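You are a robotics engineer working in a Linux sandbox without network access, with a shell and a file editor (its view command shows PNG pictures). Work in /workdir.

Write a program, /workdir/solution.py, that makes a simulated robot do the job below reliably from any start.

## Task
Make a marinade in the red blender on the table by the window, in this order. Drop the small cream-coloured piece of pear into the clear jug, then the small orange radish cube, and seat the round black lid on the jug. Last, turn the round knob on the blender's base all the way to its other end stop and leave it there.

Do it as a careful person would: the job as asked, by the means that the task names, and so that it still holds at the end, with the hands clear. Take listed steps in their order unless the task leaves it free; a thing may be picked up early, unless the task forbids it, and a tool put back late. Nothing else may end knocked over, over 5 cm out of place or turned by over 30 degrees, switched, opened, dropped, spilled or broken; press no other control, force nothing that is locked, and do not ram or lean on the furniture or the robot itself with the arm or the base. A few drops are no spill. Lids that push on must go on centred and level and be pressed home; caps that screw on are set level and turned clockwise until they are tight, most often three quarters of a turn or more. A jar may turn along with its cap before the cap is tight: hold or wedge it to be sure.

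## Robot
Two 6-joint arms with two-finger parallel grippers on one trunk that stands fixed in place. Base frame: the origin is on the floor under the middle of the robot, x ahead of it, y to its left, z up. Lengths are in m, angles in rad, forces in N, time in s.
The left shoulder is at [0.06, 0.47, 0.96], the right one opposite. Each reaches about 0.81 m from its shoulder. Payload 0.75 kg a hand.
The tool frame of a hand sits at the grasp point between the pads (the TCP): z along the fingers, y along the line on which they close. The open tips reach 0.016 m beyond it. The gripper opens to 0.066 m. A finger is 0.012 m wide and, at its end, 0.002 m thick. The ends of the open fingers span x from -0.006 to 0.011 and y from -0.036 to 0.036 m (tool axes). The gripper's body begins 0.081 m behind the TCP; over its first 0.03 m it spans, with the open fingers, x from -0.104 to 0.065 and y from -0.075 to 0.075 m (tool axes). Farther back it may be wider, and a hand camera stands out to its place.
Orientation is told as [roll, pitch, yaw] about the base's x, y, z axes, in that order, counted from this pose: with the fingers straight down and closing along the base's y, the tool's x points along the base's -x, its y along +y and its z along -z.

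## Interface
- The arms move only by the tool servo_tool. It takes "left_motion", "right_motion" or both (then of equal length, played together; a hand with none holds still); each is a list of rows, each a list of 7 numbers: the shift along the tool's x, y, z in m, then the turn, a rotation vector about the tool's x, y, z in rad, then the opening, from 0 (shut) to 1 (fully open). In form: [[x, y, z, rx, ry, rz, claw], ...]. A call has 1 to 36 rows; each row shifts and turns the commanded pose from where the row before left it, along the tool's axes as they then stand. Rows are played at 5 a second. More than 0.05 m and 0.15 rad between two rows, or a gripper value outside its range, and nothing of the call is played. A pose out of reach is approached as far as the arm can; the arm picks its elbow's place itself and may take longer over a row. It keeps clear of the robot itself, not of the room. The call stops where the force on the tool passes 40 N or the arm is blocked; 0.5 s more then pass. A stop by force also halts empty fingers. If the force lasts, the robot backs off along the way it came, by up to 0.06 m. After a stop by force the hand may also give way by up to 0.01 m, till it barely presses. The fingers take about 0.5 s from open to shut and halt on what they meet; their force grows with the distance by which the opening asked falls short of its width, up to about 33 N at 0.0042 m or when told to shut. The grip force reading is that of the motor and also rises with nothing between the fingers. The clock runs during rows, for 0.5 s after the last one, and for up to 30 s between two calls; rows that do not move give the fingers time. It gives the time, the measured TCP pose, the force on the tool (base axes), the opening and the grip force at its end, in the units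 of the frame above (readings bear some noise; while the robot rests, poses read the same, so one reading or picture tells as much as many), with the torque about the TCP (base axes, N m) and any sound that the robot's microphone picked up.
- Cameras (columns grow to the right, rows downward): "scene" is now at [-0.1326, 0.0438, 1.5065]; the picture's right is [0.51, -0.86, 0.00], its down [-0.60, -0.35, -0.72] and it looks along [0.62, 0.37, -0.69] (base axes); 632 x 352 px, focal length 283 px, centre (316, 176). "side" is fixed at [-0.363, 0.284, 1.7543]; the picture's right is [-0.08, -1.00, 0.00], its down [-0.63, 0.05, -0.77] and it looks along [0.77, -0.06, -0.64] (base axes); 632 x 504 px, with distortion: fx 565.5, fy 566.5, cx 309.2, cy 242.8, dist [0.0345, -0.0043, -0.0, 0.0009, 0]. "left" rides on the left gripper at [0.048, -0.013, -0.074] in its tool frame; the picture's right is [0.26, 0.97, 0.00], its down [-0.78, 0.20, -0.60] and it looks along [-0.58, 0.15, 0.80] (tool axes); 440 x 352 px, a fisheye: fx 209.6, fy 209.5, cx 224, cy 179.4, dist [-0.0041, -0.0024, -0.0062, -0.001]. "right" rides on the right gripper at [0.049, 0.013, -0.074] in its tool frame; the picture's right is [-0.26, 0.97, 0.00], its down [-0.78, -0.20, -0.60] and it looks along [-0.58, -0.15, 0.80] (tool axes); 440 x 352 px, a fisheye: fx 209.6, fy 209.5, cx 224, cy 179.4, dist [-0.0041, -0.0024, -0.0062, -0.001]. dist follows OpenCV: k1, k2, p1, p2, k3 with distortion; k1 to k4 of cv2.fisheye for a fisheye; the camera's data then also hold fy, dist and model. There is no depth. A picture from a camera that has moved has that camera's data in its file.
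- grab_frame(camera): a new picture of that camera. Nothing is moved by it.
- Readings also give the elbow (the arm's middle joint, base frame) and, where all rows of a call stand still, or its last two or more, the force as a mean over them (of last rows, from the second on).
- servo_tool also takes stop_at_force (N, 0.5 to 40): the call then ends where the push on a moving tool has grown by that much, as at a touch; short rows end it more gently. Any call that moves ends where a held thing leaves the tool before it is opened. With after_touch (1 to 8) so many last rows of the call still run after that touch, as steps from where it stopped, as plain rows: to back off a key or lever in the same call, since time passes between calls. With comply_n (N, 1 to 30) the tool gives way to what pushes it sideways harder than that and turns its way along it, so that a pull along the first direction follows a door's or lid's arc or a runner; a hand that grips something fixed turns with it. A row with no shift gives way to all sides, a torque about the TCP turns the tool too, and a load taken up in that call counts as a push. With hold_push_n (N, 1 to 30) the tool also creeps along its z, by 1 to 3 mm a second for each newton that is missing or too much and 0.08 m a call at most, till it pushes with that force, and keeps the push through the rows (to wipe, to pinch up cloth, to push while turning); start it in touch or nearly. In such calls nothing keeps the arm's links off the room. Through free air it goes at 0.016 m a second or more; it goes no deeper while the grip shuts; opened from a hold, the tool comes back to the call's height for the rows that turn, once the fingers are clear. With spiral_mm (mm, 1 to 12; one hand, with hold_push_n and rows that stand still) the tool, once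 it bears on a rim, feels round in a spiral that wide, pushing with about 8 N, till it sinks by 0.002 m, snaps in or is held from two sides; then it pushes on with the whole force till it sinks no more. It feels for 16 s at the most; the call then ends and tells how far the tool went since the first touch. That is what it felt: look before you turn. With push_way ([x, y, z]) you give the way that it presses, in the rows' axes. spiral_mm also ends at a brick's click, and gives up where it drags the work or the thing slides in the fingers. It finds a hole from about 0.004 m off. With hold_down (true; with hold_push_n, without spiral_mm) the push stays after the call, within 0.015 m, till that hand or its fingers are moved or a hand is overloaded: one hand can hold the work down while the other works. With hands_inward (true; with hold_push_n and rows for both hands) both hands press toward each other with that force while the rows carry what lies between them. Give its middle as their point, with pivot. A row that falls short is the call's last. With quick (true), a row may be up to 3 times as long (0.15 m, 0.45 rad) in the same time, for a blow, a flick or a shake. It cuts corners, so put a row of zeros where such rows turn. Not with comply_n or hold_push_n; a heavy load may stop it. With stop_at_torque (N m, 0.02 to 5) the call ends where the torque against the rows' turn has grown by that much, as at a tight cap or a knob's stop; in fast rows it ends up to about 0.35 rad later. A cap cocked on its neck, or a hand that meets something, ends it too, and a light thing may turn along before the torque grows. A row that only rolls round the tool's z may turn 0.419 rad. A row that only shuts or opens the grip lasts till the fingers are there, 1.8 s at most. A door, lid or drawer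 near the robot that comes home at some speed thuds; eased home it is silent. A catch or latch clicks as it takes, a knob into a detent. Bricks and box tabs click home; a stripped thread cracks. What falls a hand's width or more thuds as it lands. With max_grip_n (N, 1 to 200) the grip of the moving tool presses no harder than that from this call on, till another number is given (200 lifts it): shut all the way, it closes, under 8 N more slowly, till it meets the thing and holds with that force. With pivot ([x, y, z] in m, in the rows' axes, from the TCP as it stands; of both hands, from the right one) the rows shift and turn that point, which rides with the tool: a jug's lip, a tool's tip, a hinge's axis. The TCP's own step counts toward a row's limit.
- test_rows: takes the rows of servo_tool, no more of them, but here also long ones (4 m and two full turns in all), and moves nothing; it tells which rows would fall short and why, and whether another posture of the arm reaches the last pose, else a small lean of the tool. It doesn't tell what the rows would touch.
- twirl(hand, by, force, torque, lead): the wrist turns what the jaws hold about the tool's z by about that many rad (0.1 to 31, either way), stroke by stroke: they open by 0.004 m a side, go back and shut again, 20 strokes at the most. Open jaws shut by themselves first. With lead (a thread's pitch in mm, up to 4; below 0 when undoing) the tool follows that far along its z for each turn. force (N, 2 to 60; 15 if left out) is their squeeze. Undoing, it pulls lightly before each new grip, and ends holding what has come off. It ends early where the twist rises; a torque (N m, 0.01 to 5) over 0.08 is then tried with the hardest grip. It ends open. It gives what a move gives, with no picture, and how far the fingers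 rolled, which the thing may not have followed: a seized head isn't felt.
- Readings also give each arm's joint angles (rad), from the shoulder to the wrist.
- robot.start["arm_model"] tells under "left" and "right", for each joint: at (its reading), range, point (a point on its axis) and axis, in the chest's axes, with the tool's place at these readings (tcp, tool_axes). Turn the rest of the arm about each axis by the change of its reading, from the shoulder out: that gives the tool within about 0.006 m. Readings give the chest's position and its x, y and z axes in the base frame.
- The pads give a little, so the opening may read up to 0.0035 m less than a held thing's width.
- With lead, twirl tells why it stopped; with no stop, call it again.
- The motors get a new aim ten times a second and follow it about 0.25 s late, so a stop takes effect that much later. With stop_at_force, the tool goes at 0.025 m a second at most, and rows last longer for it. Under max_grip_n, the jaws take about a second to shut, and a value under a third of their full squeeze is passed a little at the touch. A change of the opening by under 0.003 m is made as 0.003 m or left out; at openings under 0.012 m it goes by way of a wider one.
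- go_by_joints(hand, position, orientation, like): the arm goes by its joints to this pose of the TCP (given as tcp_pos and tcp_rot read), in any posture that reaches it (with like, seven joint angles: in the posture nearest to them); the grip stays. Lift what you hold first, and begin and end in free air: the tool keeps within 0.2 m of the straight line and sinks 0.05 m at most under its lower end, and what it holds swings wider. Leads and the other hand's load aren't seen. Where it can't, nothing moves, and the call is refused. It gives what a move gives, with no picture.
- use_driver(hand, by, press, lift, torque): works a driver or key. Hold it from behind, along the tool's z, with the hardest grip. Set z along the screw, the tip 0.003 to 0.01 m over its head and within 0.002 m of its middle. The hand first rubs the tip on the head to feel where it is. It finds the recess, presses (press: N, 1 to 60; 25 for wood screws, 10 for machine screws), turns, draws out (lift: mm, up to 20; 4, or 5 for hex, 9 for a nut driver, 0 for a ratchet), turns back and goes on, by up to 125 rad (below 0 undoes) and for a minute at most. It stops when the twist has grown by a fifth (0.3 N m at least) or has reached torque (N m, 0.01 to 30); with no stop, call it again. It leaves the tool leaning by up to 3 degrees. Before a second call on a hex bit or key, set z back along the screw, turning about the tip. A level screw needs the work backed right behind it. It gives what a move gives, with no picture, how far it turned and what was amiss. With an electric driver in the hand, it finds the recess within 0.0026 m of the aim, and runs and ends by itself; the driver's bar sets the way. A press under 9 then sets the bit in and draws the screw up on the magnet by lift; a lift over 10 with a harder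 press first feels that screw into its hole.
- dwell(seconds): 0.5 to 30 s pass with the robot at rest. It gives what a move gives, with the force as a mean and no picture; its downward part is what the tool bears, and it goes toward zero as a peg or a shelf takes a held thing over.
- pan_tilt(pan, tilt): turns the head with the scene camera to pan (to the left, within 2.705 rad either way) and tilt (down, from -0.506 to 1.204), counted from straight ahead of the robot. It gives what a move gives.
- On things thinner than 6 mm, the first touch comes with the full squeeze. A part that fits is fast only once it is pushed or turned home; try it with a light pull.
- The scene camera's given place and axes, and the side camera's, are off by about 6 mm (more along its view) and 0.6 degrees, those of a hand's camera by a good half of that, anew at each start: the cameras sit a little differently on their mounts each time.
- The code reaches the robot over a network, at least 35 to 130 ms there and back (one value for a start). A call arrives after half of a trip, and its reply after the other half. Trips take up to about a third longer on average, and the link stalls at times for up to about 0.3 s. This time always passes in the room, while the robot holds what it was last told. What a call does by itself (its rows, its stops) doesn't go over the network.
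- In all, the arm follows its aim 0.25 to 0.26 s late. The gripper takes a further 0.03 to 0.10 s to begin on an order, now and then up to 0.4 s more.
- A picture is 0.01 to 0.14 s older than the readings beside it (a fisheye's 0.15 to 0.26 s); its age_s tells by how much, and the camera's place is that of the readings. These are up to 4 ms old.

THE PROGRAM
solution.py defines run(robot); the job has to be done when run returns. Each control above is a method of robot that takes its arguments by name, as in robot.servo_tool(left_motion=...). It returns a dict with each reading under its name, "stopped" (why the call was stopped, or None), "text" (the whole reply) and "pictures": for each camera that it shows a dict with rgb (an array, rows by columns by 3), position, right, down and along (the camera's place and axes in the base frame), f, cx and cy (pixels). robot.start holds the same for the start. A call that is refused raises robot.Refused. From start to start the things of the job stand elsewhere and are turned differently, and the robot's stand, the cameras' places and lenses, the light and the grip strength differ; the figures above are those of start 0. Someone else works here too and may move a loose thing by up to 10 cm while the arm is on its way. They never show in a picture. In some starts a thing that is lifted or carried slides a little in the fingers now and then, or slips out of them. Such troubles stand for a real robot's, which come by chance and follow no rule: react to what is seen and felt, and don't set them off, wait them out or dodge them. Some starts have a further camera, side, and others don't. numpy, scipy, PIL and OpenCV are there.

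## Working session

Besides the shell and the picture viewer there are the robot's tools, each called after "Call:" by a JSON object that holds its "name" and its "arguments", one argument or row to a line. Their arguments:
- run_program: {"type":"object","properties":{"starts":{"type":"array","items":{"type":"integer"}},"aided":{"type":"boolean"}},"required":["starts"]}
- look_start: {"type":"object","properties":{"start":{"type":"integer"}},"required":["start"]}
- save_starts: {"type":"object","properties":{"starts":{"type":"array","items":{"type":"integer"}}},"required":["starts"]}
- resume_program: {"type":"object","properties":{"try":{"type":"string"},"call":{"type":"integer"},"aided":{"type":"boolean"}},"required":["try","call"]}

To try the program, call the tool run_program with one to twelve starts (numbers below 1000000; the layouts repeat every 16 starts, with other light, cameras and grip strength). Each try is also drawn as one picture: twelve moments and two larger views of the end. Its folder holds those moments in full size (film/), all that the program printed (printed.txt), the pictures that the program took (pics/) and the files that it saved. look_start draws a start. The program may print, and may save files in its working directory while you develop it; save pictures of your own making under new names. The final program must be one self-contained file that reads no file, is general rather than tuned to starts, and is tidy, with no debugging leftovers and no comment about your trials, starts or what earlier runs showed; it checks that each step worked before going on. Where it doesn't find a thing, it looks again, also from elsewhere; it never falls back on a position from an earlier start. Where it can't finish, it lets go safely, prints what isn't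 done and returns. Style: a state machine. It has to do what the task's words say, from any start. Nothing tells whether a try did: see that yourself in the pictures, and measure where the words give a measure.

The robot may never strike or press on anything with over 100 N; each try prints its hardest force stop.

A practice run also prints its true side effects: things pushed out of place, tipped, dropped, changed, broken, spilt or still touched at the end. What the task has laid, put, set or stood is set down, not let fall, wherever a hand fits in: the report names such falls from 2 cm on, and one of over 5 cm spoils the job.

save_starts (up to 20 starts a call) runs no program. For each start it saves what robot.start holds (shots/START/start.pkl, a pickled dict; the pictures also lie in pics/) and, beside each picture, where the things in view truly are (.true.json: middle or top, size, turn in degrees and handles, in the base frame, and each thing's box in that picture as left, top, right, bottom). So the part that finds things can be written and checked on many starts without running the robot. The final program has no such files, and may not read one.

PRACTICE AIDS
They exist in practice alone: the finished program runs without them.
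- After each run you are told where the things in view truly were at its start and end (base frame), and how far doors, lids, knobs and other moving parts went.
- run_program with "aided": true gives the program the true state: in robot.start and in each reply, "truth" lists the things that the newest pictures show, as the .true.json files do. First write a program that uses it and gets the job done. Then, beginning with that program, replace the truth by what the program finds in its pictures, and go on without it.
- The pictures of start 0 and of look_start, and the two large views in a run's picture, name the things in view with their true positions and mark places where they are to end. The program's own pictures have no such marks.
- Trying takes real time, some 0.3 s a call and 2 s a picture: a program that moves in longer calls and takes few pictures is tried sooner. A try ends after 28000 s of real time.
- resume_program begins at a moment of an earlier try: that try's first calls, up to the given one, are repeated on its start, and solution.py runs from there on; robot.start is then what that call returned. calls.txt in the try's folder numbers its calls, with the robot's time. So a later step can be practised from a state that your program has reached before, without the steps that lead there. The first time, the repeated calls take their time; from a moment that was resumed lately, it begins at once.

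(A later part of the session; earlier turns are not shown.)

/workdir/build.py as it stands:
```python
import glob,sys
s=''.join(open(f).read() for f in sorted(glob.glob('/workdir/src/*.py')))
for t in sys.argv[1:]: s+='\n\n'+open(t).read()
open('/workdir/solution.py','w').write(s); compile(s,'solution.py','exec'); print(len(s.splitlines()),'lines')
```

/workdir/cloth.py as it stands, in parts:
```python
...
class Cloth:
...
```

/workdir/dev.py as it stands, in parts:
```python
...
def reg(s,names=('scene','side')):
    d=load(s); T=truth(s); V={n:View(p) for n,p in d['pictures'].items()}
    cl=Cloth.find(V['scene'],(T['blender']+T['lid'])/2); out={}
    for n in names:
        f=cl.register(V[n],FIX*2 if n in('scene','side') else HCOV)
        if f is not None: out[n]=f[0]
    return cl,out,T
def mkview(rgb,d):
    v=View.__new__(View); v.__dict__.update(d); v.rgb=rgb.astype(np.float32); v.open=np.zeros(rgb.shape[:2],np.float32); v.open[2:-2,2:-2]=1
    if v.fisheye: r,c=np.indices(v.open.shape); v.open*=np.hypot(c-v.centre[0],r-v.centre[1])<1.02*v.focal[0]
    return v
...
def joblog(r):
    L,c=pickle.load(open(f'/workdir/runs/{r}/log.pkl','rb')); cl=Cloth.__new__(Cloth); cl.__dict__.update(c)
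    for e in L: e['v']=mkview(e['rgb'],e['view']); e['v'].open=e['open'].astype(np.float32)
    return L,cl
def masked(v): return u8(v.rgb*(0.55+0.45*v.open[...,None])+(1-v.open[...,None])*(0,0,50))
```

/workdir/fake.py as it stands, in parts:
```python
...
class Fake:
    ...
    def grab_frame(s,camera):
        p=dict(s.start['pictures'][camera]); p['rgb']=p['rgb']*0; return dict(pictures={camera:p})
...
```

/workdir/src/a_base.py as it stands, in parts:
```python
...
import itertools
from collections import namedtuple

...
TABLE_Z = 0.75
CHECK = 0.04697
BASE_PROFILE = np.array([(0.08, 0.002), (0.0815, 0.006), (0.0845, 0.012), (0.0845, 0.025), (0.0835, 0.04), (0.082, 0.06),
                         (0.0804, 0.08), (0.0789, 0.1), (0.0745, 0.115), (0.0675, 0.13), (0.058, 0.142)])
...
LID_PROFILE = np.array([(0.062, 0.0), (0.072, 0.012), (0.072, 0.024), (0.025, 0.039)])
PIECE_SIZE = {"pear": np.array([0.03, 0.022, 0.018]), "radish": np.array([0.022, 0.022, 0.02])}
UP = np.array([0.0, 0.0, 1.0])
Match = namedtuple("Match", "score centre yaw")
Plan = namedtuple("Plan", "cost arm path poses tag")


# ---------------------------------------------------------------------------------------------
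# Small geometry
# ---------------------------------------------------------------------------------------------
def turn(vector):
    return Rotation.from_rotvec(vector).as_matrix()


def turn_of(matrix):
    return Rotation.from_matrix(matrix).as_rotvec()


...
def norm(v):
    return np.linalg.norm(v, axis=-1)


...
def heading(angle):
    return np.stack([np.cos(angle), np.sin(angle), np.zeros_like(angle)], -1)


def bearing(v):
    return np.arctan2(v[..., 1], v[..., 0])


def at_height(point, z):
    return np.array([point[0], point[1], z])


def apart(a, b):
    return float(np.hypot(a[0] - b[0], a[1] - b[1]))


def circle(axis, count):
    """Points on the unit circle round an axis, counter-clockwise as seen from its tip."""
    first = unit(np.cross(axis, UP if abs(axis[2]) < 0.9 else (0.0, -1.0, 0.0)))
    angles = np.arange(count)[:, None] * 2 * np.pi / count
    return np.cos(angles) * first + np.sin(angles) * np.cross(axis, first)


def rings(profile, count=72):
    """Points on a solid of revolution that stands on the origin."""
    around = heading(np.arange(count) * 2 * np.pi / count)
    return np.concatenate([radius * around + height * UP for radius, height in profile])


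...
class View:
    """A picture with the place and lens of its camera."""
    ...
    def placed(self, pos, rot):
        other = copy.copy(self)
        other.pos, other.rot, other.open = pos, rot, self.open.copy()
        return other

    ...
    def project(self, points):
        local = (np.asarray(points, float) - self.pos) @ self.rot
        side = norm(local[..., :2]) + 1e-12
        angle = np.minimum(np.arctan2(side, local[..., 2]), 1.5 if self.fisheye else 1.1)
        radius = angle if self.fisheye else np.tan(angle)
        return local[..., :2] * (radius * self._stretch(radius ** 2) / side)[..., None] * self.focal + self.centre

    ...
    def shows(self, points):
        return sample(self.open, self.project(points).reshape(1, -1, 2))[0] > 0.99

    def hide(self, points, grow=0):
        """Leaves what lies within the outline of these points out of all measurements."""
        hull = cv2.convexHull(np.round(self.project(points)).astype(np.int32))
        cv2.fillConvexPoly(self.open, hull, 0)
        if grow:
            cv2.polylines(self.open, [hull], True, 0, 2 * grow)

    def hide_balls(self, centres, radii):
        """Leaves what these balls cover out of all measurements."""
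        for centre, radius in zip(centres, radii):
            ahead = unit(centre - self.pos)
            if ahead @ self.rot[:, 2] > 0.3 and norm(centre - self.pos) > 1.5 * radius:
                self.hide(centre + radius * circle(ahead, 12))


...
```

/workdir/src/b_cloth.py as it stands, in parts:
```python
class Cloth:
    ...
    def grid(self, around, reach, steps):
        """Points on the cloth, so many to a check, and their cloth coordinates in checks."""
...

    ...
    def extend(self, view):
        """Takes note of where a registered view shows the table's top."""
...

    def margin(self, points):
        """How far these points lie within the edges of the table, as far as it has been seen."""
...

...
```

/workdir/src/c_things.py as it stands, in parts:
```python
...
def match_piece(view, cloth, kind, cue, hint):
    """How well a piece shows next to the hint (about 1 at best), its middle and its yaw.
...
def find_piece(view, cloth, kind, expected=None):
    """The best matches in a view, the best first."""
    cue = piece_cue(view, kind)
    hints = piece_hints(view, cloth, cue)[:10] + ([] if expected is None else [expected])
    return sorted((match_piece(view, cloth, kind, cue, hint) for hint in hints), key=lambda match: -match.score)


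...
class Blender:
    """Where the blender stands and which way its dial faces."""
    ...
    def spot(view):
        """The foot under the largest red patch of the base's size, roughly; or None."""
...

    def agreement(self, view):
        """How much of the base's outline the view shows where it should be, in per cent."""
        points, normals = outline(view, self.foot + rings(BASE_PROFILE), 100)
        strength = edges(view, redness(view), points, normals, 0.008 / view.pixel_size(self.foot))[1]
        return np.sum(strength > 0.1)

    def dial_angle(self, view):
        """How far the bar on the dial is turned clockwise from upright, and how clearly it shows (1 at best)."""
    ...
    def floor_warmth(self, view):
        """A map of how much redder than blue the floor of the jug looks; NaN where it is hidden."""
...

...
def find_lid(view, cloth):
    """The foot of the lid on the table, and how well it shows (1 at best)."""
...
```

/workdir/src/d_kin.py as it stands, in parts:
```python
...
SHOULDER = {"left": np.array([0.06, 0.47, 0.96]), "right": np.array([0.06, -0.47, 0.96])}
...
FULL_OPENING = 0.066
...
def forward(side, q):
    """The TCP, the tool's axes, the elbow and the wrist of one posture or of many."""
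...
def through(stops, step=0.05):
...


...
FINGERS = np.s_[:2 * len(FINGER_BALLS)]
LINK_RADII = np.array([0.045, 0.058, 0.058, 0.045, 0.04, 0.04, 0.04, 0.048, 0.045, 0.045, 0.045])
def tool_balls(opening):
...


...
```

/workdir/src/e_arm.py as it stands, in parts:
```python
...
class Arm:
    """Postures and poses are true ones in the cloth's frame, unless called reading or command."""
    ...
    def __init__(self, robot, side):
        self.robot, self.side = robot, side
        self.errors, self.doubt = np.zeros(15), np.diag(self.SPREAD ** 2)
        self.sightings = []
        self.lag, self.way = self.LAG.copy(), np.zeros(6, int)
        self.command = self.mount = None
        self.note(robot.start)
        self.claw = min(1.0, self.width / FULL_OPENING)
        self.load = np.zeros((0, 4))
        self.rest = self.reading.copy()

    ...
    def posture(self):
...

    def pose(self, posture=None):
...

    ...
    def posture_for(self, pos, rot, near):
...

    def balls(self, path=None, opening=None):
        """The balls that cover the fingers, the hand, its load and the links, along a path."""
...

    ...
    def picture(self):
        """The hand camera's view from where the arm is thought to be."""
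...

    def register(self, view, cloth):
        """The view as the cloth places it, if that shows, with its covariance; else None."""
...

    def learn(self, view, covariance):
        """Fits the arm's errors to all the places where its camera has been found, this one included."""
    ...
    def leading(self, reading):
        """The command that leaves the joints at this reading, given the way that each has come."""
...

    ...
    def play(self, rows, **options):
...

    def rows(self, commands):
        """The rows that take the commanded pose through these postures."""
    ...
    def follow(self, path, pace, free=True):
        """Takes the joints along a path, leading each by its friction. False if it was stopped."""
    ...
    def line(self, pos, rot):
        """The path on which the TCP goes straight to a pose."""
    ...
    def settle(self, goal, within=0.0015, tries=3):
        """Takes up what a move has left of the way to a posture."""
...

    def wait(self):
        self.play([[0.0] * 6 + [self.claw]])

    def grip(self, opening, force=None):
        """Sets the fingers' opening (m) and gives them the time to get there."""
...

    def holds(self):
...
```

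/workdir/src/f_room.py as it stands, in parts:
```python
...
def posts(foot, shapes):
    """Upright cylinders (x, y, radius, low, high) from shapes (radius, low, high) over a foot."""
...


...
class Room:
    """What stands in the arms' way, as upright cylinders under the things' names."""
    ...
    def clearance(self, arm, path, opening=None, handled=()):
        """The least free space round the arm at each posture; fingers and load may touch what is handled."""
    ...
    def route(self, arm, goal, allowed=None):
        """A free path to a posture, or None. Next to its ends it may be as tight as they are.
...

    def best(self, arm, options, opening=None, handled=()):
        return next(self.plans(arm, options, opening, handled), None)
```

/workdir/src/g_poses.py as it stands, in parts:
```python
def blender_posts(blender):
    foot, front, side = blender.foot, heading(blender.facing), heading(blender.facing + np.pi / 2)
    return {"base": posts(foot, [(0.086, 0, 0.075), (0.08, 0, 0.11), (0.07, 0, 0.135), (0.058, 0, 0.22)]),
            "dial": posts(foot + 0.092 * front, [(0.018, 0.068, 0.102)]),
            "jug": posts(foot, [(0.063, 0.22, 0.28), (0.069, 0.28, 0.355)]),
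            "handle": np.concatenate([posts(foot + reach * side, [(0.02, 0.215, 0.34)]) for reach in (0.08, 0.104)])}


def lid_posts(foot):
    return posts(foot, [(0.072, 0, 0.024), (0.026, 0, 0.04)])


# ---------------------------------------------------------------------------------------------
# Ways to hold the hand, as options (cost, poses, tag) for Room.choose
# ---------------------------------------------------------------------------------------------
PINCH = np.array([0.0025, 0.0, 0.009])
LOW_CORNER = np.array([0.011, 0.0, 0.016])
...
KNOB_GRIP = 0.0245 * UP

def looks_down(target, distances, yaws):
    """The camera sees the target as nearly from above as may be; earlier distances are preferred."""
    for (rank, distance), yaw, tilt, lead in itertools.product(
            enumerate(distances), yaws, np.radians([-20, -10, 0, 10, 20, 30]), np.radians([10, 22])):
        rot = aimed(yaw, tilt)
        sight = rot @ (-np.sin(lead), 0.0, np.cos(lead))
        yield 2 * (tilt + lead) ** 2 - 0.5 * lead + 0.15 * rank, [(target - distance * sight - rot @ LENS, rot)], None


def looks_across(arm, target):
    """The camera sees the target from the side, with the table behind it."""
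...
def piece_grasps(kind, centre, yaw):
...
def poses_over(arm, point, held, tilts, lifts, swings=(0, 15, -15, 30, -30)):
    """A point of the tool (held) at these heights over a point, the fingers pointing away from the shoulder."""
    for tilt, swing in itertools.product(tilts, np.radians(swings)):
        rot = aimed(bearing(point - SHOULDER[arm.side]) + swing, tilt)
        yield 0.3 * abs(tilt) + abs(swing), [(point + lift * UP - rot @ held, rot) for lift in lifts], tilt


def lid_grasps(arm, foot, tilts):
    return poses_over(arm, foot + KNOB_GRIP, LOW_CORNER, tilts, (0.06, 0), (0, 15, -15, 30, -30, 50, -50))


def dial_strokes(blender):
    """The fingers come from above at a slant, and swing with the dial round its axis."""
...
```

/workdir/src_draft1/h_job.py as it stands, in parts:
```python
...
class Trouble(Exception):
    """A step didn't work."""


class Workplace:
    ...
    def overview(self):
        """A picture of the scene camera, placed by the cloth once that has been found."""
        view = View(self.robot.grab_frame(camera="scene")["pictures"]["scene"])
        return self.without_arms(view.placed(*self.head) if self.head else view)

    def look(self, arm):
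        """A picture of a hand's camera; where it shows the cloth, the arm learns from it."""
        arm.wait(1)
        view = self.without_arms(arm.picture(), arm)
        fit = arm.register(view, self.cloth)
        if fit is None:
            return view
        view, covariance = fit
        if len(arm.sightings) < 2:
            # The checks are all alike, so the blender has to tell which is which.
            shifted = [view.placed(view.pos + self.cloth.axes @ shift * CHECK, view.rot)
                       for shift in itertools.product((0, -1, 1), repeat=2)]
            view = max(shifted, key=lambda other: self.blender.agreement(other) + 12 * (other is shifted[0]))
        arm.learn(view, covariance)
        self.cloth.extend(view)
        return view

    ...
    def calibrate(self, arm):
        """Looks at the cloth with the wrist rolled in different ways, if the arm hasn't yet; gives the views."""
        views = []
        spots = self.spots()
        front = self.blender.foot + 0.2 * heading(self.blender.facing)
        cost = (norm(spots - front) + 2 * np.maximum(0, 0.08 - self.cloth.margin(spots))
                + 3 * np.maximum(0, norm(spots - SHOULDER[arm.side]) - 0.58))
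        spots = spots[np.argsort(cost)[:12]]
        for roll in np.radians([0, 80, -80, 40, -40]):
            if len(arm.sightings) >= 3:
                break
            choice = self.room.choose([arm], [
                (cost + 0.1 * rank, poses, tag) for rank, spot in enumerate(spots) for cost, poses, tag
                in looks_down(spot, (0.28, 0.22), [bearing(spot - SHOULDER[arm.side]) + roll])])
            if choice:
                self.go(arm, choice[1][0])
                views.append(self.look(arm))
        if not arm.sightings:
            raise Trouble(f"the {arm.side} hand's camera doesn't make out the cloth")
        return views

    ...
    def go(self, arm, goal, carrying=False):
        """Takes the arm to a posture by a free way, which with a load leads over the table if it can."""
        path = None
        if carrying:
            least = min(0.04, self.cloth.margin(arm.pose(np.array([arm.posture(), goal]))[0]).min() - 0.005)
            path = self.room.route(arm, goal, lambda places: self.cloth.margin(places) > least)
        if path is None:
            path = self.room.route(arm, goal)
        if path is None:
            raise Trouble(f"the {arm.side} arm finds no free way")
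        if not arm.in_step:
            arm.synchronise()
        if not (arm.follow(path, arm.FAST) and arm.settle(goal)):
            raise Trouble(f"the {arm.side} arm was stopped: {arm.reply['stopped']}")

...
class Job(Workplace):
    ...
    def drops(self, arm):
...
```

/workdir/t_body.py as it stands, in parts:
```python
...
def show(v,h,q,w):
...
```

```bash
cd /workdir && cat > src/h_place.py <<'E'


# ---------------------------------------------------------------------------------------------
# The workplace: what is known of it, and the ways to look and move in it
# ---------------------------------------------------------------------------------------------
class Trouble(Exception):
    """A step didn't work."""


class Workplace:
    HEAD_DOUBT = np.diag([0.017] * 3 + [0.011] * 3) ** 2

    def __init__(self, robot):
        self.robot = robot
        self.arms = [Arm(robot, side) for side in SHOULDER]
        self.room = Room(self.arms)
        self.arm = None         # the arm at work
        self.cloth = self.blender = self.head = None
        self.found = {}         # where the loose things lie, by name
        self.witnesses = []     # the hands' views of the blender where it now stands
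        self.recent = []        # the hands' views that haven't been searched yet

    def other(self, arm):
        return self.arms[arm is self.arms[0]]

    def nearest_arm(self):
        return min(self.arms, key=lambda arm: apart(self.blender.foot, SHOULDER[arm.side]))

    def place_blender(self, blender):
        self.blender = blender
        self.room.things.update(blender_posts(blender))

    def place(self, kind, match):
        self.found[kind] = match
        self.room.things[kind] = loose_posts(kind, match.centre)

    def forget(self, kind):
        self.found.pop(kind, None)
        self.room.things.pop(kind, None)

    def in_reach(self, points):
        """Whether these places lie on the table, and not behind the blender."""
        ahead = (points - self.blender.foot) @ heading(self.blender.facing)
        return (self.cloth.margin(points) > -0.04) & (ahead > -0.15)

    def spots(self, spacing=1):
        """Places on the table round the blender, so many checks apart."""
        points = self.cloth.grid(self.blender.foot, self.cloth.REACH, 1)[0][::spacing, ::spacing].reshape(-1, 3)
        return points[self.in_reach(points) & (self.cloth.margin(points) > 0) & (norm(points - self.blender.foot) > 0.13)]

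    # -- looking ------------------------------------------------------------------------------
    def without_arms(self, view, holder=None):
        for arm in self.arms:
            centres, radii = arm.balls()
            part = FINGERS if arm is holder else np.r_[:len(tool_balls(0)), -len(LINK_RADII):0]
            view.hide_balls(centres[0, part], radii[part])
        return view

    def overview(self):
        """A picture of the scene camera, placed by the cloth once that has been found."""
        view = View(self.robot.grab_frame(camera="scene")["pictures"]["scene"])
        if self.head:
            view = view.placed(*self.head)
            view.registered = True
        return self.without_arms(view)

    def take_bearings(self):
        """Finds the cloth and the blender with the scene camera, if they show where it looks."""
        view = self.overview()
        foot = Blender.spot(view)
        self.cloth = None if foot is None else Cloth.find(view, foot)
        fit = self.cloth and self.cloth.register(view, self.HEAD_DOUBT)
        if not fit:
            return False
        view = fit[0]
        blender, agree = Blender.fit([view], foot, reach=0.04)
        if agree < 0.3 or view.project(blender.mouth + 0.06 * UP).min() < 30:
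            return False
        self.head = view.pos, view.rot
        self.cloth.extend(view)
        self.place_blender(blender)
        return True

    def look(self, arm):
        """A picture of a hand's camera; where it shows the cloth, the arm learns from it."""
        arm.wait()
        view = self.without_arms(arm.picture(), arm)
        fit = arm.register(view, self.cloth)
        if fit is None:
            return view
        view, covariance = fit
        if len(arm.sightings) < 2:
            # The checks are all alike, so the blender has to tell which is which.
            shifted = [view.placed(view.pos + self.cloth.axes @ shift * CHECK, view.rot)
                       for shift in itertools.product((0, -1, 1), repeat=2)]
            view = max(shifted, key=lambda other: self.blender.agreement(other) + 12 * (other is shifted[0]))
        arm.learn(view, covariance)
        self.cloth.extend(view)
        if apart(view.pos, self.blender.foot) > 0.17 and self.blender.shows_in(view):
            self.witnesses.append(view)
        return view

    def calibrate(self, arm):
        """Looks at the cloth with the wrist rolled in different ways, unless the arm has done so."""
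        spots = self.spots()
        front = self.blender.foot + 0.2 * heading(self.blender.facing)
        awkward = (norm(spots - front) + 2 * np.maximum(0, 0.08 - self.cloth.margin(spots))
                   + 3 * np.maximum(0, norm(spots - SHOULDER[arm.side]) - 0.58))
        spots = spots[np.argsort(awkward)[:12]]
        while arm.rolls_wanted and len(arm.rolls_seen) < 3:
            roll = arm.rolls_wanted[0]
            options = [(cost + 0.1 * rank, poses, tag) for rank, spot in enumerate(spots)
                       for cost, poses, tag in looks_down(spot, (0.28, 0.22), [bearing(spot - SHOULDER[arm.side]) + roll])]
            if self.reach(arm, options):
                self.recent.append(self.look(arm))
                arm.rolls_seen += [roll] * self.recent[-1].registered
            arm.rolls_wanted.pop(0)
        if not arm.sightings:
            raise Trouble(f"the {arm.side} hand's camera doesn't make out the cloth")

    def update_blender(self):
        """Finds the blender anew, and tells whether it stands elsewhere than was thought."""
        view, old = self.overview(), self.blender
        foot = Blender.spot(view)
        if foot is not None:
            blender, agree = Blender.fit([view], foot, reach=0.04)
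            if agree > 0.42 and blender.shows_in(view) and apart(blender.foot, old.foot) > 0.012:
                self.witnesses = []
                self.place_blender(blender)
        blender, agree = Blender.fit(self.witnesses[-6:] + [view], self.blender.foot, self.blender.facing, 0.01)
        if agree > 0.25:
            self.place_blender(blender)
        return apart(self.blender.foot, old.foot) > 0.01

    # -- moving -------------------------------------------------------------------------------
    def travel(self, arm, way, pace):
        """Follows the path that way() gives, and slowly once more after a stop. False if there is none."""
        for speed in (pace, pace / 3):
            path = way()
            if path is None:
                return False
            held = arm.holds()
            done = arm.follow(path, speed) and arm.settle(path[-1])
            if held and not arm.holds():
                raise Trouble(f"the {arm.side} hand has lost what it held")
            if done:
                return True
        raise Trouble(f"the {arm.side} arm was stopped: {arm.reply['stopped']}")

    def go(self, arm, goal):
        """Takes the arm to a posture by a free way, which with a load leads over the table if it can."""
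        def way():
            least = min(0.04, self.cloth.margin(arm.pose(np.array([arm.posture(), goal]))[0]).min() - 0.005)
            path = self.room.route(arm, goal, lambda places: self.cloth.margin(places) > least) if arm.holds() else None
            return self.room.route(arm, goal) if path is None else path

        return self.travel(arm, way, arm.FAST)

    def slide(self, pos, rot):
        """Takes the working hand straight to a pose."""
        self.travel(self.arm, lambda: self.arm.line(pos, rot), self.arm.SLOW)

    def press(self, pos, rot):
        """Eases the working hand toward a pose that it may not reach; it presses as it falls short."""
        self.arm.follow(self.arm.line(pos, rot), self.arm.CREEP, free=False)

    def reach(self, arm, options, opening=None, handled=()):
        """Takes the arm to the first pose of the best option that it can get to; gives the plan, or None."""
        for plan in itertools.islice(self.room.plans(arm, options, opening, handled), 5):
            if self.go(arm, plan.path[0]):
                return plan
        return None

    def parking(self, arm):
        """The posture that the arm had at first, turned away from the blender if that is near."""
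        outward = np.array([1 if arm.side == "left" else -1, 0, 0, 0, 0, 0])
        choices = arm.rest + np.array([0, 0.4, -0.4, 0.8, 1.2])[:, None] * outward
        return choices[np.argmax(np.minimum(norm(forward(arm.side, choices)[0] - self.blender.mouth), 0.27))]

    def parked(self, arm):
        return norm(self.parking(arm) - arm.posture()) < 0.2

    def park(self, arm):
        if not self.parked(arm):
            self.go(arm, self.parking(arm))

    def engage(self, arm):
        """Makes this arm the one at work."""
        self.park(self.other(arm))
        self.arm = arm
        self.calibrate(arm)

    def approach(self, options, opening=None, handled=()):
        """Like reach, by the arm that its options suit best, with the fingers opened so far."""
        options = {arm: list(options(arm)) for arm in self.arms}
        plans = filter(None, (self.room.best(arm, options[arm], opening, handled) for arm in self.arms))
        for arm in [plan.arm for plan in sorted(plans, key=lambda plan: plan.cost + (plan.arm is not self.arm))]:
            self.engage(arm)
            if opening:
                arm.grip(opening)
            plan = self.reach(arm, options[arm], opening, handled)
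            if plan:
                return plan
        return None

    def let_go(self):
        """Opens the working hand if anything is in it, and draws it back along its fingers if it is near a thing."""
        arm = self.arm
        arm.relax()
        arm.load = np.zeros((0, 4))
        if arm.holds():
            arm.grip(arm.width + 0.025)
        if self.room.clearance(arm, arm.posture()[None])[0] < 0.02:
            pos, rot = arm.pose()
            self.slide(pos - 0.05 * rot[:, 2] + 0.012 * UP, rot)
        arm.grip(FULL_OPENING)
E
cat > src/i_job.py <<'E'


# ---------------------------------------------------------------------------------------------
# The job
# ---------------------------------------------------------------------------------------------
class Job(Workplace):
    """A state machine: each state is a method that returns the next state.

    survey -> find -> pick_piece -> carry_piece -> drop_piece               (pear, then radish)
           -> find -> pick_lid -> carry_lid -> align_lid -> press_lid -> check_lid
           -> reach_dial -> turn_dial -> check_dial -> finish
    A carry that is out of reach leads to hand_over, and a step that fails to recover.
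    """

    STEPS = {"pear": "drop the pear into the jug", "radish": "drop the radish into the jug",
             "lid": "seat the lid on the jug", "dial": "turn the knob to its other end stop"}
    PATIENCE = 8
    PIECE_OPENING, PIECE_FORCE = 0.052, 5
    LID_TILTS, LID_FORCE, SEATED = np.radians(np.arange(30, 70, 5)), 200, -0.013 * UP
    DIAL_OPENING, DIAL_FORCE, DIAL_STOP = 0.05, 12, np.radians(120)

    def __init__(self, robot):
        super().__init__(robot)
        self.todo = list(self.STEPS)
        self.visits = Counter()             # how often each state has come up in this step
        self.misses = []                    # where this step's thing wasn't as it seemed
        self.held = self.level = None       # the held thing's foot in the tool frame; the tool's axes that keep it level
        self.jug_before = None              # a view of the jug without this step's piece
        self.dropped = False
        self.stroke = self.angle = None

    def run(self):
        state = self.survey
        while state:
            self.visits[state] += 1
            if self.visits[state] > self.PATIENCE:
                state = self.give_up
            try:
                state = state()
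            except (Trouble, self.robot.Refused, ValueError, cv2.error) as trouble:
                print(f"{state.__name__}: {trouble}")
                state = None if state in (self.give_up, self.finish) else self.recover
        print("Not done: " + "; ".join(self.STEPS[step] for step in self.todo) if self.todo else "The job is done.")

    def next_step(self):
        self.todo.pop(0)
        self.visits.clear()
        self.misses, self.dropped = [], False
        self.jug_before = self.overview()
        return self.reach_dial if self.todo == ["dial"] else self.find if self.todo else self.finish

    # -- finding things -----------------------------------------------------------------------
    def survey(self):
        pans = [0.0, 0.6, -0.6, 1.2, -1.2, 2.0, -2.0]
        while not self.take_bearings():
            if not pans:
                print("The blender doesn't show.")
                return self.give_up
            self.robot.pan_tilt(pan=pans.pop(0), tilt=0.75)
            self.robot.dwell(seconds=0.5)
        self.jug_before = self.overview()
        self.note_things([self.jug_before], self.todo)
        self.engage(self.nearest_arm())
        return self.find

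    def sightings(self, view, kind, expected=None):
        """The places where a view may show a loose thing, the likeliest first."""
        view = view.placed(view.pos, view.rot)
        self.blender.hide(view)
        if kind == "lid":
            foot, agree = find_lid(view, self.cloth)
            matches = [Match(agree + 0.15, foot, 0.0)]
        else:
            if "lid" in self.found:
                view.hide(self.found["lid"].centre + rings(LID_PROFILE, 24), 1)
            matches = [match._replace(score=match.score - 0.1 * self.missed(match.centre))
                       for match in find_piece(view, self.cloth, kind, expected)]
        return sorted((match for match in matches if match.score > 0.4 and self.in_reach(match.centre)), key=likeliest)

    def missed(self, place):
        return sum(apart(place, miss) < 0.006 for miss in self.misses)

    def note_things(self, views, kinds):
        """Takes note of the loose things that these views show clearly, so that the arms keep off them."""
        for kind in ("lid", "radish"):
            matches = [match for view in views if kind in kinds for match in self.sightings(view, kind) if match.score > 0.6]
            if matches:
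                self.place(kind, min(matches, key=likeliest))

    def find(self):
        """Looks from straight above at each lead, then at the rest of the table, till the thing shows."""
        kind = self.todo[0]
        views, self.recent = self.recent + [self.overview()], []
        self.forget(kind)
        self.note_things(views, self.todo)
        leads = [match for view in views for match in self.sightings(view, kind)]
        leads += [Match(0.0, spot, 0.0) for spot in self.spots(3)]
        for _ in range(30):
            if not leads:
                break
            target = min(leads, key=lambda lead: likeliest(lead) + 0.1 * apart(lead.centre, self.arm.pose()[0])).centre
            target = at_height(target, TABLE_Z + 0.012)
            leads = [lead for lead in leads if apart(lead.centre, target) > (0.03 if lead.score else 0.08)]
            if not self.approach(lambda arm: looks_down(target, (0.2, 0.25, 0.16))):
                continue
            view = self.look(self.arm)
            matches = [match for match in self.sightings(view, kind, target) if match.score > 0.55]
            if matches and apart(matches[0].centre, target) < 0.02:
                self.recent = [view]
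                self.note_things([view], self.todo[1:2] if kind == "pear" else [])
                self.place(kind, matches[0])
                return self.pick_lid if kind == "lid" else self.pick_piece
            leads += matches
        if kind != "lid" and (self.dropped or self.jug_has_gained()):
            return self.next_step()
        print(f"The {kind} doesn't show.")
        return self.give_up

    def take_hold(self, foot):
        """Takes note of how the thing that stood on this foot sits in the hand."""
        pos, self.level = self.arm.pose()
        self.held = (foot - pos) @ self.level * (1, 0, 1)
        self.forget(self.todo[0])

    def held_poses(self, place, lifts):
        """The options to have the held thing level at these heights over a place."""
        return poses_over(self.arm, place, self.held, [np.arccos(-self.level[2, 2])], lifts)

    # -- the pear and the radish --------------------------------------------------------------
    def pick_piece(self):
        kind = self.todo[0]
        _, centre, yaw = self.found[kind]

        def grasps(arm):
            detour = 0 if self.room.best(arm, drops(arm, self.blender)) else 5
            return [(cost + detour, poses, tag) for cost, poses, tag in piece_grasps(kind, centre, yaw)]

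        plan = self.approach(grasps, self.PIECE_OPENING, ["table", kind])
        if plan is None:
            raise Trouble(f"no hand gets at the {kind}")
        self.recent = [self.look(self.arm)]
        matches = self.sightings(self.recent[0], kind, centre)
        if not any(apart(match.centre, centre) < 0.008 for match in matches[:1]) and not self.missed(centre):
            self.misses.append(centre)
            return self.find
        self.slide(*plan.poses[1])
        if not 0.014 < self.arm.grip(0, self.PIECE_FORCE) < 0.038:
            self.misses.append(centre)
            self.let_go()
            return self.find
        self.recent = []
        self.take_hold(at_height(centre, TABLE_Z))
        self.slide(*plan.poses[0])
        return self.carry_piece

    def carry_piece(self):
        if not self.reach(self.arm, drops(self.arm, self.blender)):
            return self.hand_over
        return self.carry_piece if self.update_blender() else self.drop_piece

    def jug_has_gained(self):
        """Whether a new warm spot shows on the floor of the jug."""
        change = self.blender.floor_warmth(self.overview()) - self.blender.floor_warmth(self.jug_before)
        change = change[np.isfinite(change)]
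        return len(change) > 50 and change.max() - np.median(change) > 14

    def drop_piece(self):
        self.jug_before = self.overview()
        self.arm.wait()
        if not self.arm.holds():
            raise Trouble(f"the {self.todo[0]} has slipped out")
        self.arm.grip(self.PIECE_OPENING)
        self.dropped = True
        if self.jug_has_gained():
            return self.next_step()
        self.park(self.arm)
        return self.next_step() if self.jug_has_gained() else self.find

    # -- the lid ------------------------------------------------------------------------------
    def pick_lid(self):
        foot = self.found["lid"].centre

        def grasps(arm):
            for tilt in self.LID_TILTS:
                seating = self.room.best(arm, lid_seatings(arm, self.blender, tilt), 0.05, ["lid", "jug"])
                for cost, poses, tag in lid_grasps(arm, foot, tilt):
                    yield cost + (seating.cost if seating else 10), poses, tag

        plan = self.approach(grasps, FULL_OPENING, ["lid"] if foot[2] < TABLE_Z + 0.1 else ["lid", "jug"])
        if plan is None:
            raise Trouble("no hand gets at the lid")
        seen, _, agree = fit_raised_lid([self.look(self.arm), self.overview()], foot)
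        self.recent = []
        if (agree < 0.25 or apart(seen, foot) > 0.008) and not self.missed(foot):
            self.misses.append(foot)
            return self.recover
        pos, rot = plan.poses[1]
        self.slide(pos + 0.008 * UP, rot)
        self.press(pos - 0.002 * UP, rot)
        if norm(self.arm.pose()[0] - pos) > 0.007 or not 0.044 < self.arm.grip(0, self.LID_FORCE) < 0.054:
            raise Trouble("the fingers have missed the lid's handle")
        self.take_hold(foot)
        self.arm.load = np.array([(*(self.held + (0.058 * spoke + 0.012 * UP) @ self.level), 0.016) for spoke in circle(UP, 12)])
        self.slide(*plan.poses[0])
        return self.carry_lid

    def carry_lid(self):
        self.update_blender()
        plan = self.reach(self.arm, self.held_poses(self.blender.mouth, (0.03, 0.01, -0.015)), None, ["jug", "handle"])
        if plan is None:
            return self.hand_over
        self.level = plan.poses[0][1]
        return self.align_lid

    def measure_lid(self, foot):
        """The lid's foot near this place, the turn that would level it, and how many cameras make it out."""
        watcher = self.other(self.arm)
        if self.parked(watcher):
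            self.reach(watcher, looks_across(watcher, self.blender.mouth))
        views = [] if self.parked(watcher) else [self.look(watcher)]
        views = [view for view in views + [self.overview()] if view.registered]
        for shift in 0.012 * np.vstack([np.zeros(3), np.eye(3), -np.eye(3)]):
            seen, axis, agree = fit_raised_lid(views, foot + shift)
            if agree > 0.47:
                return seen, np.cross(axis, UP), len(views)
        return foot, np.zeros(3), 0

    def align_lid(self):
        """Brings the lid level and centred just over the rim; it may have shifted in the fingers."""
        for _ in range(4):
            pos, rot = self.arm.pose()
            foot, lean, cameras = self.measure_lid(pos + rot @ self.held)
            if self.update_blender():
                return self.carry_lid
            aim = self.blender.mouth + 0.01 * UP
            if cameras > 1 or norm(foot - pos - rot @ self.held) > 0.007:
                self.held = (foot - pos) @ rot
                self.level = turn(lean) @ rot if norm(lean) > 0.02 else self.level
            if norm(pos + rot @ self.held - aim) < 0.003 and norm(turn_of(self.level @ rot.T)) < 0.03:
                break
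            self.slide(aim - self.level @ self.held, self.level)
        return self.press_lid

    def lid_is_seated(self, foot, lean, cameras):
        offset = (foot - self.blender.mouth - self.SEATED) * cameras / 2
        return norm(offset[:2]) < 0.007 and offset[2] < 0.004 and norm(lean) * cameras / 2 < 0.047

    def press_lid(self):
        seat = self.blender.mouth + self.SEATED
        pos = seat - self.level @ self.held
        self.press(pos - 0.002 * UP, self.level)
        self.press(pos - 0.012 * min(self.visits[self.press_lid], 4) * UP, self.level)
        self.arm.relax()
        foot, lean, cameras = self.measure_lid(seat)
        if not self.lid_is_seated(foot, lean, cameras) or (cameras < 2 and self.arm.pose()[0][2] > pos[2] + 0.006):
            self.slide(pos + 0.035 * UP, self.level)
            return self.align_lid
        self.place("lid", Match(1.0, seat, 0.0))
        self.let_go()
        return self.check_lid

    def check_lid(self):
        self.park(self.arm)
        foot, lean, cameras = self.measure_lid(self.blender.mouth + self.SEATED)
        if not cameras:
            return self.find
        self.place("lid", Match(1.0, foot, 0.0))
        return self.next_step() if self.lid_is_seated(foot, lean, cameras) else self.pick_lid

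    # -- the dial -----------------------------------------------------------------------------
    def read_dial(self, expected):
        angle, clarity = self.blender.dial_angle(self.look(self.arm))
        return angle if clarity > 0.35 else expected

    def reach_dial(self):
        for arm in (self.other(self.arm), self.arm):
            self.park(arm)
        for _ in range(2):
            self.update_blender()
            self.stroke = self.approach(lambda arm: dial_strokes(self.blender), self.DIAL_OPENING, ["dial", "base"])
            if self.stroke is None:
                raise Trouble("no hand gets at the knob")
            self.angle = self.read_dial(0.0)
        self.slide(*self.stroke.poses[1])
        return self.turn_dial

    def turn_dial(self):
        """One stroke. The last one goes a little past the stop, where the light grip slips."""
        arm, quarter = self.arm, self.stroke.tag / 4
        quarters = int(np.clip(np.ceil((self.DIAL_STOP + 0.17 - self.angle) / quarter), 1, 4))
        swing = [arm.posture_for(*pose, near) for pose, near in zip(self.stroke.poses[1:6], self.stroke.path[1:6])]
        here, first = np.argmin(norm(swing - arm.posture())), 4 - quarters
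        if here != first:
            self.travel(arm, lambda: through(swing[here:first + 1] or swing[first:here + 1][::-1]), arm.SLOW)
        if not 0.027 < arm.grip(0, self.DIAL_FORCE) < 0.038:
            raise Trouble("the fingers have missed the knob")
        arm.follow(through(swing[first:]), arm.SLOW, free=False)
        arm.grip(self.DIAL_OPENING)
        aim = self.angle + quarters * quarter
        self.angle = self.read_dial(min(aim, self.DIAL_STOP))
        return self.check_dial if aim > self.DIAL_STOP + 0.1 and self.angle > self.DIAL_STOP - 0.15 else self.turn_dial

    def check_dial(self):
        self.slide(*self.stroke.poses[6])
        return self.next_step() if self.read_dial(self.angle) > self.DIAL_STOP - 0.25 else self.reach_dial

    def finish(self):
        for arm in (self.arm, self.other(self.arm)):
            self.park(arm)

    # -- when it doesn't go straight ----------------------------------------------------------
    def set_down(self, awkwardness):
        """Sets what the hand holds on a free spot of the table, the least awkward one that it can."""
        spots = [spot for spot in self.spots() if self.cloth.margin(spot) > 0.04]
        options = [(cost + awkwardness(spot), poses, spot) for spot in spots
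                   for cost, poses, _ in self.held_poses(spot, (0.05, 0.008, 0))]
        plan = self.reach(self.arm, options, None, ["table"])
        if plan is None:
            raise Trouble(f"there is no room to set the {self.todo[0]} down")
        self.slide(*plan.poses[1])
        self.press(plan.poses[2][0] - 0.002 * UP, plan.poses[2][1])
        self.place(self.todo[0], Match(1.0, plan.tag, 0.0))
        self.let_go()

    def hand_over(self):
        """Sets the thing down where the arm next to the blender takes it up well."""
        shoulder = SHOULDER[self.nearest_arm().side]
        self.set_down(lambda spot: 10 * abs(apart(spot, shoulder) - 0.48) + 20 * max(0, 0.22 - apart(spot, self.blender.foot)))
        self.engage(self.nearest_arm())
        return self.find

    def recover(self):
        """Goes on from what the fingers and the scene camera tell."""
        if self.arm is None:
            return self.survey
        kind = self.todo[0]
        self.arm.wait()
        if kind == "lid" and self.arm.holds() and len(self.arm.load):
            return self.carry_lid
        if kind in PIECE_SIZE and self.arm.holds():
            return self.carry_piece
        self.let_go()
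        if kind == "dial":
            return self.reach_dial
        self.park(self.arm)
        on_jug = kind == "lid" and fit_raised_lid([self.overview()], self.blender.mouth + self.SEATED)[2] > 0.47
        return self.check_lid if on_jug else self.find

    def give_up(self):
        if self.arm is None:
            return None
        if self.arm.holds() and self.todo[0] != "dial":
            self.set_down(lambda spot: 5 * apart(spot, self.arm.pose()[0]))
        self.let_go()
        return self.finish


def run(robot):
    Job(robot).run()
E
python3 - <<'E'
import re
def sub(f,a,b):
    s=open(f).read(); assert s.count(a)==1,(f,a,s.count(a)); open(f,'w').write(s.replace(a,b))
sub('src/a_base.py','from collections import namedtuple','from collections import Counter, namedtuple')
sub('src/a_base.py','Plan = namedtuple("Plan", "cost arm path poses tag")\n','Plan = namedtuple("Plan", "cost arm path poses tag")\n\n\ndef likeliest(match):\n    return -match.score\n')
sub('src/c_things.py','''    """The best matches in a view, the best first."""''','''    """The matches at the strongest hints in a view, and where the piece is expected."""''')
sub('src/c_things.py','''    return sorted((match_piece(view, cloth, kind, cue, hint) for hint in hints), key=lambda match: -match.score)''','''    return [match_piece(view, cloth, kind, cue, hint) for hint in hints]''')
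sub('src/c_things.py','''    def agreement(self, view):''','''    def shows_in(self, view):
        return view.shows(self.foot + rings(BASE_PROFILE, 12)).mean() > 0.6

    def agreement(self, view):''')
sub('src/e_arm.py','''        self.sightings = []
''','''        self.sightings = []
        self.rolls_wanted, self.rolls_seen = list(np.radians([0, 80, -80, 40, -40])), []
''')
sub('src/e_arm.py','''    def wait(self):''','''    def relax(self):
        """Takes back whatever the hand presses with."""
        if self.command is not None:
            commands = np.linspace(self.command, self.leading(self.reading), 4)
            self.command = commands[-1]
            self.play(self.rows(commands))

    def wait(self):''')
sub('src/f_room.py','''    def best(self, arm, options, opening=None, handled=()):
        return next(self.plans(arm, options, opening, handled), None)''','''    def best(self, arm, options, opening=None, handled=()):
        """The least awkward plan once the other arm is out of the way, or None."""
        alone = copy.copy(self)
        alone.arms = [arm]
        return next(alone.plans(arm, options, opening, handled), None)''')
sub('src/g_poses.py','''    foot, front, side = blender.foot''','''    """The blender, and the part of the table behind it, where the arms have no business."""
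    foot, front, side = blender.foot''')
sub('src/g_poses.py','''for reach in (0.08, 0.104)])}''','''for reach in (0.08, 0.104)]),
            "behind": np.concatenate([posts(foot - 0.3 * front + 0.1 * k * side, [(0.125, 0, 0.22)]) for k in range(-3, 4)])}''')
sub('src/g_poses.py','''def lid_posts(foot):
    return posts(foot, [(0.072, 0, 0.024), (0.026, 0, 0.04)])''','''def loose_posts(kind, centre):
    if kind == "lid":
        return posts(centre, [(0.072, 0, 0.024), (0.026, 0, 0.04)])
    return posts(at_height(centre, TABLE_Z), [(0.016, 0, 0.02)])''')
sub('src/g_poses.py','for Room.choose','for Room.plans')
sub('src/g_poses.py','def looks_down(target, distances, yaws):','def looks_down(target, distances, yaws=np.radians(np.arange(0, 360, 30))):')
sub('src/g_poses.py','''def lid_grasps(arm, foot, tilts):
    return poses_over(arm, foot + KNOB_GRIP, LOW_CORNER, tilts, (0.06, 0), (0, 15, -15, 30, -30, 50, -50))
''','''def drops(arm, blender):
    for lift in (0.025, 0.035, 0.05):
        for cost, poses, tag in poses_over(arm, blender.mouth, PINCH, np.radians(np.arange(20, 80, 10)), [lift]):
            yield cost + 10 * lift, poses, tag


def lid_grasps(arm, foot, tilt):
    return poses_over(arm, foot + KNOB_GRIP, LOW_CORNER, [tilt], (0.06, 0), (0, 15, -15, 30, -30, 50, -50))


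def lid_seatings(arm, blender, tilt):
    return poses_over(arm, blender.mouth + KNOB_GRIP, LOW_CORNER, [tilt], (0.03, -0.02))
''')
sub('src/g_poses.py','for lift in lifts], tilt','for lift in lifts], None')
E
cat > exp/log.py <<'E'
import pickle, time, traceback, inspect, functools
np.set_printoptions(precision=4,suppress=True,linewidth=200)
LOG=[]
def _t(self): return max(r.reply['time'] for r in self.arms)
def _mm(v): return (np.asarray(v)*1000).round(1).tolist()
def _wrap(name):
    f=getattr(Workplace,name)
    def g(self,*a,**k):
        v=f(self,*a,**k); fr=[x.function for x in inspect.stack(0)[1:8] if x.function not in('g','h')]
        LOG.append(dict(tag=(a[0].side if a else 'scene')+' '+fr[0],stack=fr,rgb=v.rgb.astype(np.uint8),open=np.packbits(v.open>0.5),view={k:x for k,x in v.__dict__.items() if k not in('rgb','open')},
            truth=self.robot._truth,arms={r.side:(r.pose(),r.width) for r in self.arms},blender=self.blender and (self.blender.foot,self.blender.facing),held=self.held,arm=self.arm and self.arm.side,time=_t(self),
            step=self.todo[:1],found={k:tuple(m) for k,m in self.found.items()}))
        if a and not v.registered: print('   unregistered',len(LOG)-1,LOG[-1]['tag'])
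        return v
    setattr(Workplace,name,g)
_wrap('look'); _wrap('overview')
def _after(cls,name,show):
    f=getattr(cls,name)
    @functools.wraps(f)
    def h(self,*a,**k):
        r=f(self,*a,**k); show(self,r,*a); return r
    setattr(cls,name,h)
def _state(name):
    f=getattr(Job,name)
    @functools.wraps(f)
    def h(self):
        print('%s [%s] t%.0f v%d c%d %s'%(name,''.join(self.todo[:1]),_t(self),len(LOG),self.robot.n,self.arm and self.arm.side))
        try: return f(self)
        except Trouble: raise
        except Exception: print('EXC',traceback.format_exc()); raise
    setattr(Job,name,h)
for _n in 'survey find pick_piece carry_piece drop_piece pick_lid carry_lid align_lid press_lid check_lid reach_dial turn_dial check_dial finish hand_over recover give_up'.split(): _state(_n)
_after(Job,'sightings',lambda s,r,v,kind,e=None: e is not None and print('   see',kind,'at',_mm(e[:2]),[(round(float(m.score),2),_mm((m.centre-e)[:2])) for m in r[:3]]))
_after(Job,'measure_lid',lambda s,r,f: print('   lid rel mouth',_mm(r[0]-s.blender.mouth),'rel guess',_mm(r[0]-f),'lean %.1f'%np.degrees(norm(r[1])),'cams',r[2],'agree %.2f'%_AG[0],'F',s.arm.reply[s.arm.side+'_force']))
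_after(Blender,'dial_angle',lambda s,r,v: print('   dial %.0f clarity %.2f'%(np.degrees(r[0]),r[1])))
_after(Arm,'grip',lambda s,r,o,f=None: o==0 and print('   grip',r,'tilt %.0f'%np.degrees(np.arccos(-s.pose()[1][2,2]))))
_after(Workplace,'press',lambda s,r,p,R: print('   press short',_mm(s.arm.pose()[0]-p),'F',s.arm.reply[s.arm.side+'_force']))
_AG=[0]; _frl=fit_raised_lid
def fit_raised_lid(v,f):
    r=_frl(v,f); _AG[0]=r[2]
    if inspect.stack(0)[1].function!='measure_lid': print('   lidfit',_mm(r[0]-f),'%.2f'%r[2])
    return r
_W=[]
def _warm(s,r,v):
    _W.append(r)
    if len(_W)==2:
        c=_W[0]-_W[1]; c=c[np.isfinite(c)]; _W.clear(); print('   warmth n%d'%len(c),len(c) and '%.1f'%(c.max()-np.median(c)))
_after(Blender,'floor_warmth',_warm)
class Spy:
    def __init__(s,r): s.r=r; s.start=r.start; s.Refused=r.Refused; s._truth=r.start.get('truth'); s.n=0
    def __getattr__(s,n):
        f=getattr(s.r,n)
        def g(**k):
            s.n+=1
            try: o=f(**k)
            except s.Refused as e: print('   !! refused',n,str(e)[:200]); raise
            if n=='grab_frame': s._truth=o.get('truth')
            if o.get('stopped'): print('   !! stopped',n,o['stopped'],o.get('time'))
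            for l in o.get('text','').splitlines():
                if 'heard' in l.lower(): print('   ~',o.get('time'),l)
            return o
        return g
def run(robot):
    job=Job(Spy(robot))
    try: job.run()
    except Exception: print('EXC',traceback.format_exc())
    finally:
        print('cpu %.0f'%time.process_time(),'calls',job.robot.n,'blender',job.blender and (_mm(job.blender.foot[:2]),round(np.degrees(job.blender.facing),1)))
        for e in LOG: e['rgb']=cv2.imencode('.png',e['rgb'])[1]
        pickle.dump((LOG,job.cloth.__dict__),open('log.pkl','wb'))
E
python3 - <<'E'
s=open('/workdir/dev.py').read()
s=s.replace("""    for e in L: e['v']=mkview(e['rgb'],e['view']); e['v'].open=e['open'].astype(np.float32)""","""    for e in L:
        if e['rgb'].ndim<3: e['rgb']=cv2.imdecode(e['rgb'],1); e['open']=np.unpackbits(e['open'])[:e['rgb'][...,0].size].reshape(e['rgb'].shape[:2])
        e['v']=mkview(e['rgb'],e['view']); e['v'].open=e['open'].astype(np.float32)""")
open('/workdir/dev.py','w').write(s)
E
python3 build.py exp/log.py; df -h /workdir | tail -1
```

```text
1792 lines
/dev/vda        252G  2.0G   80G   3% /
```

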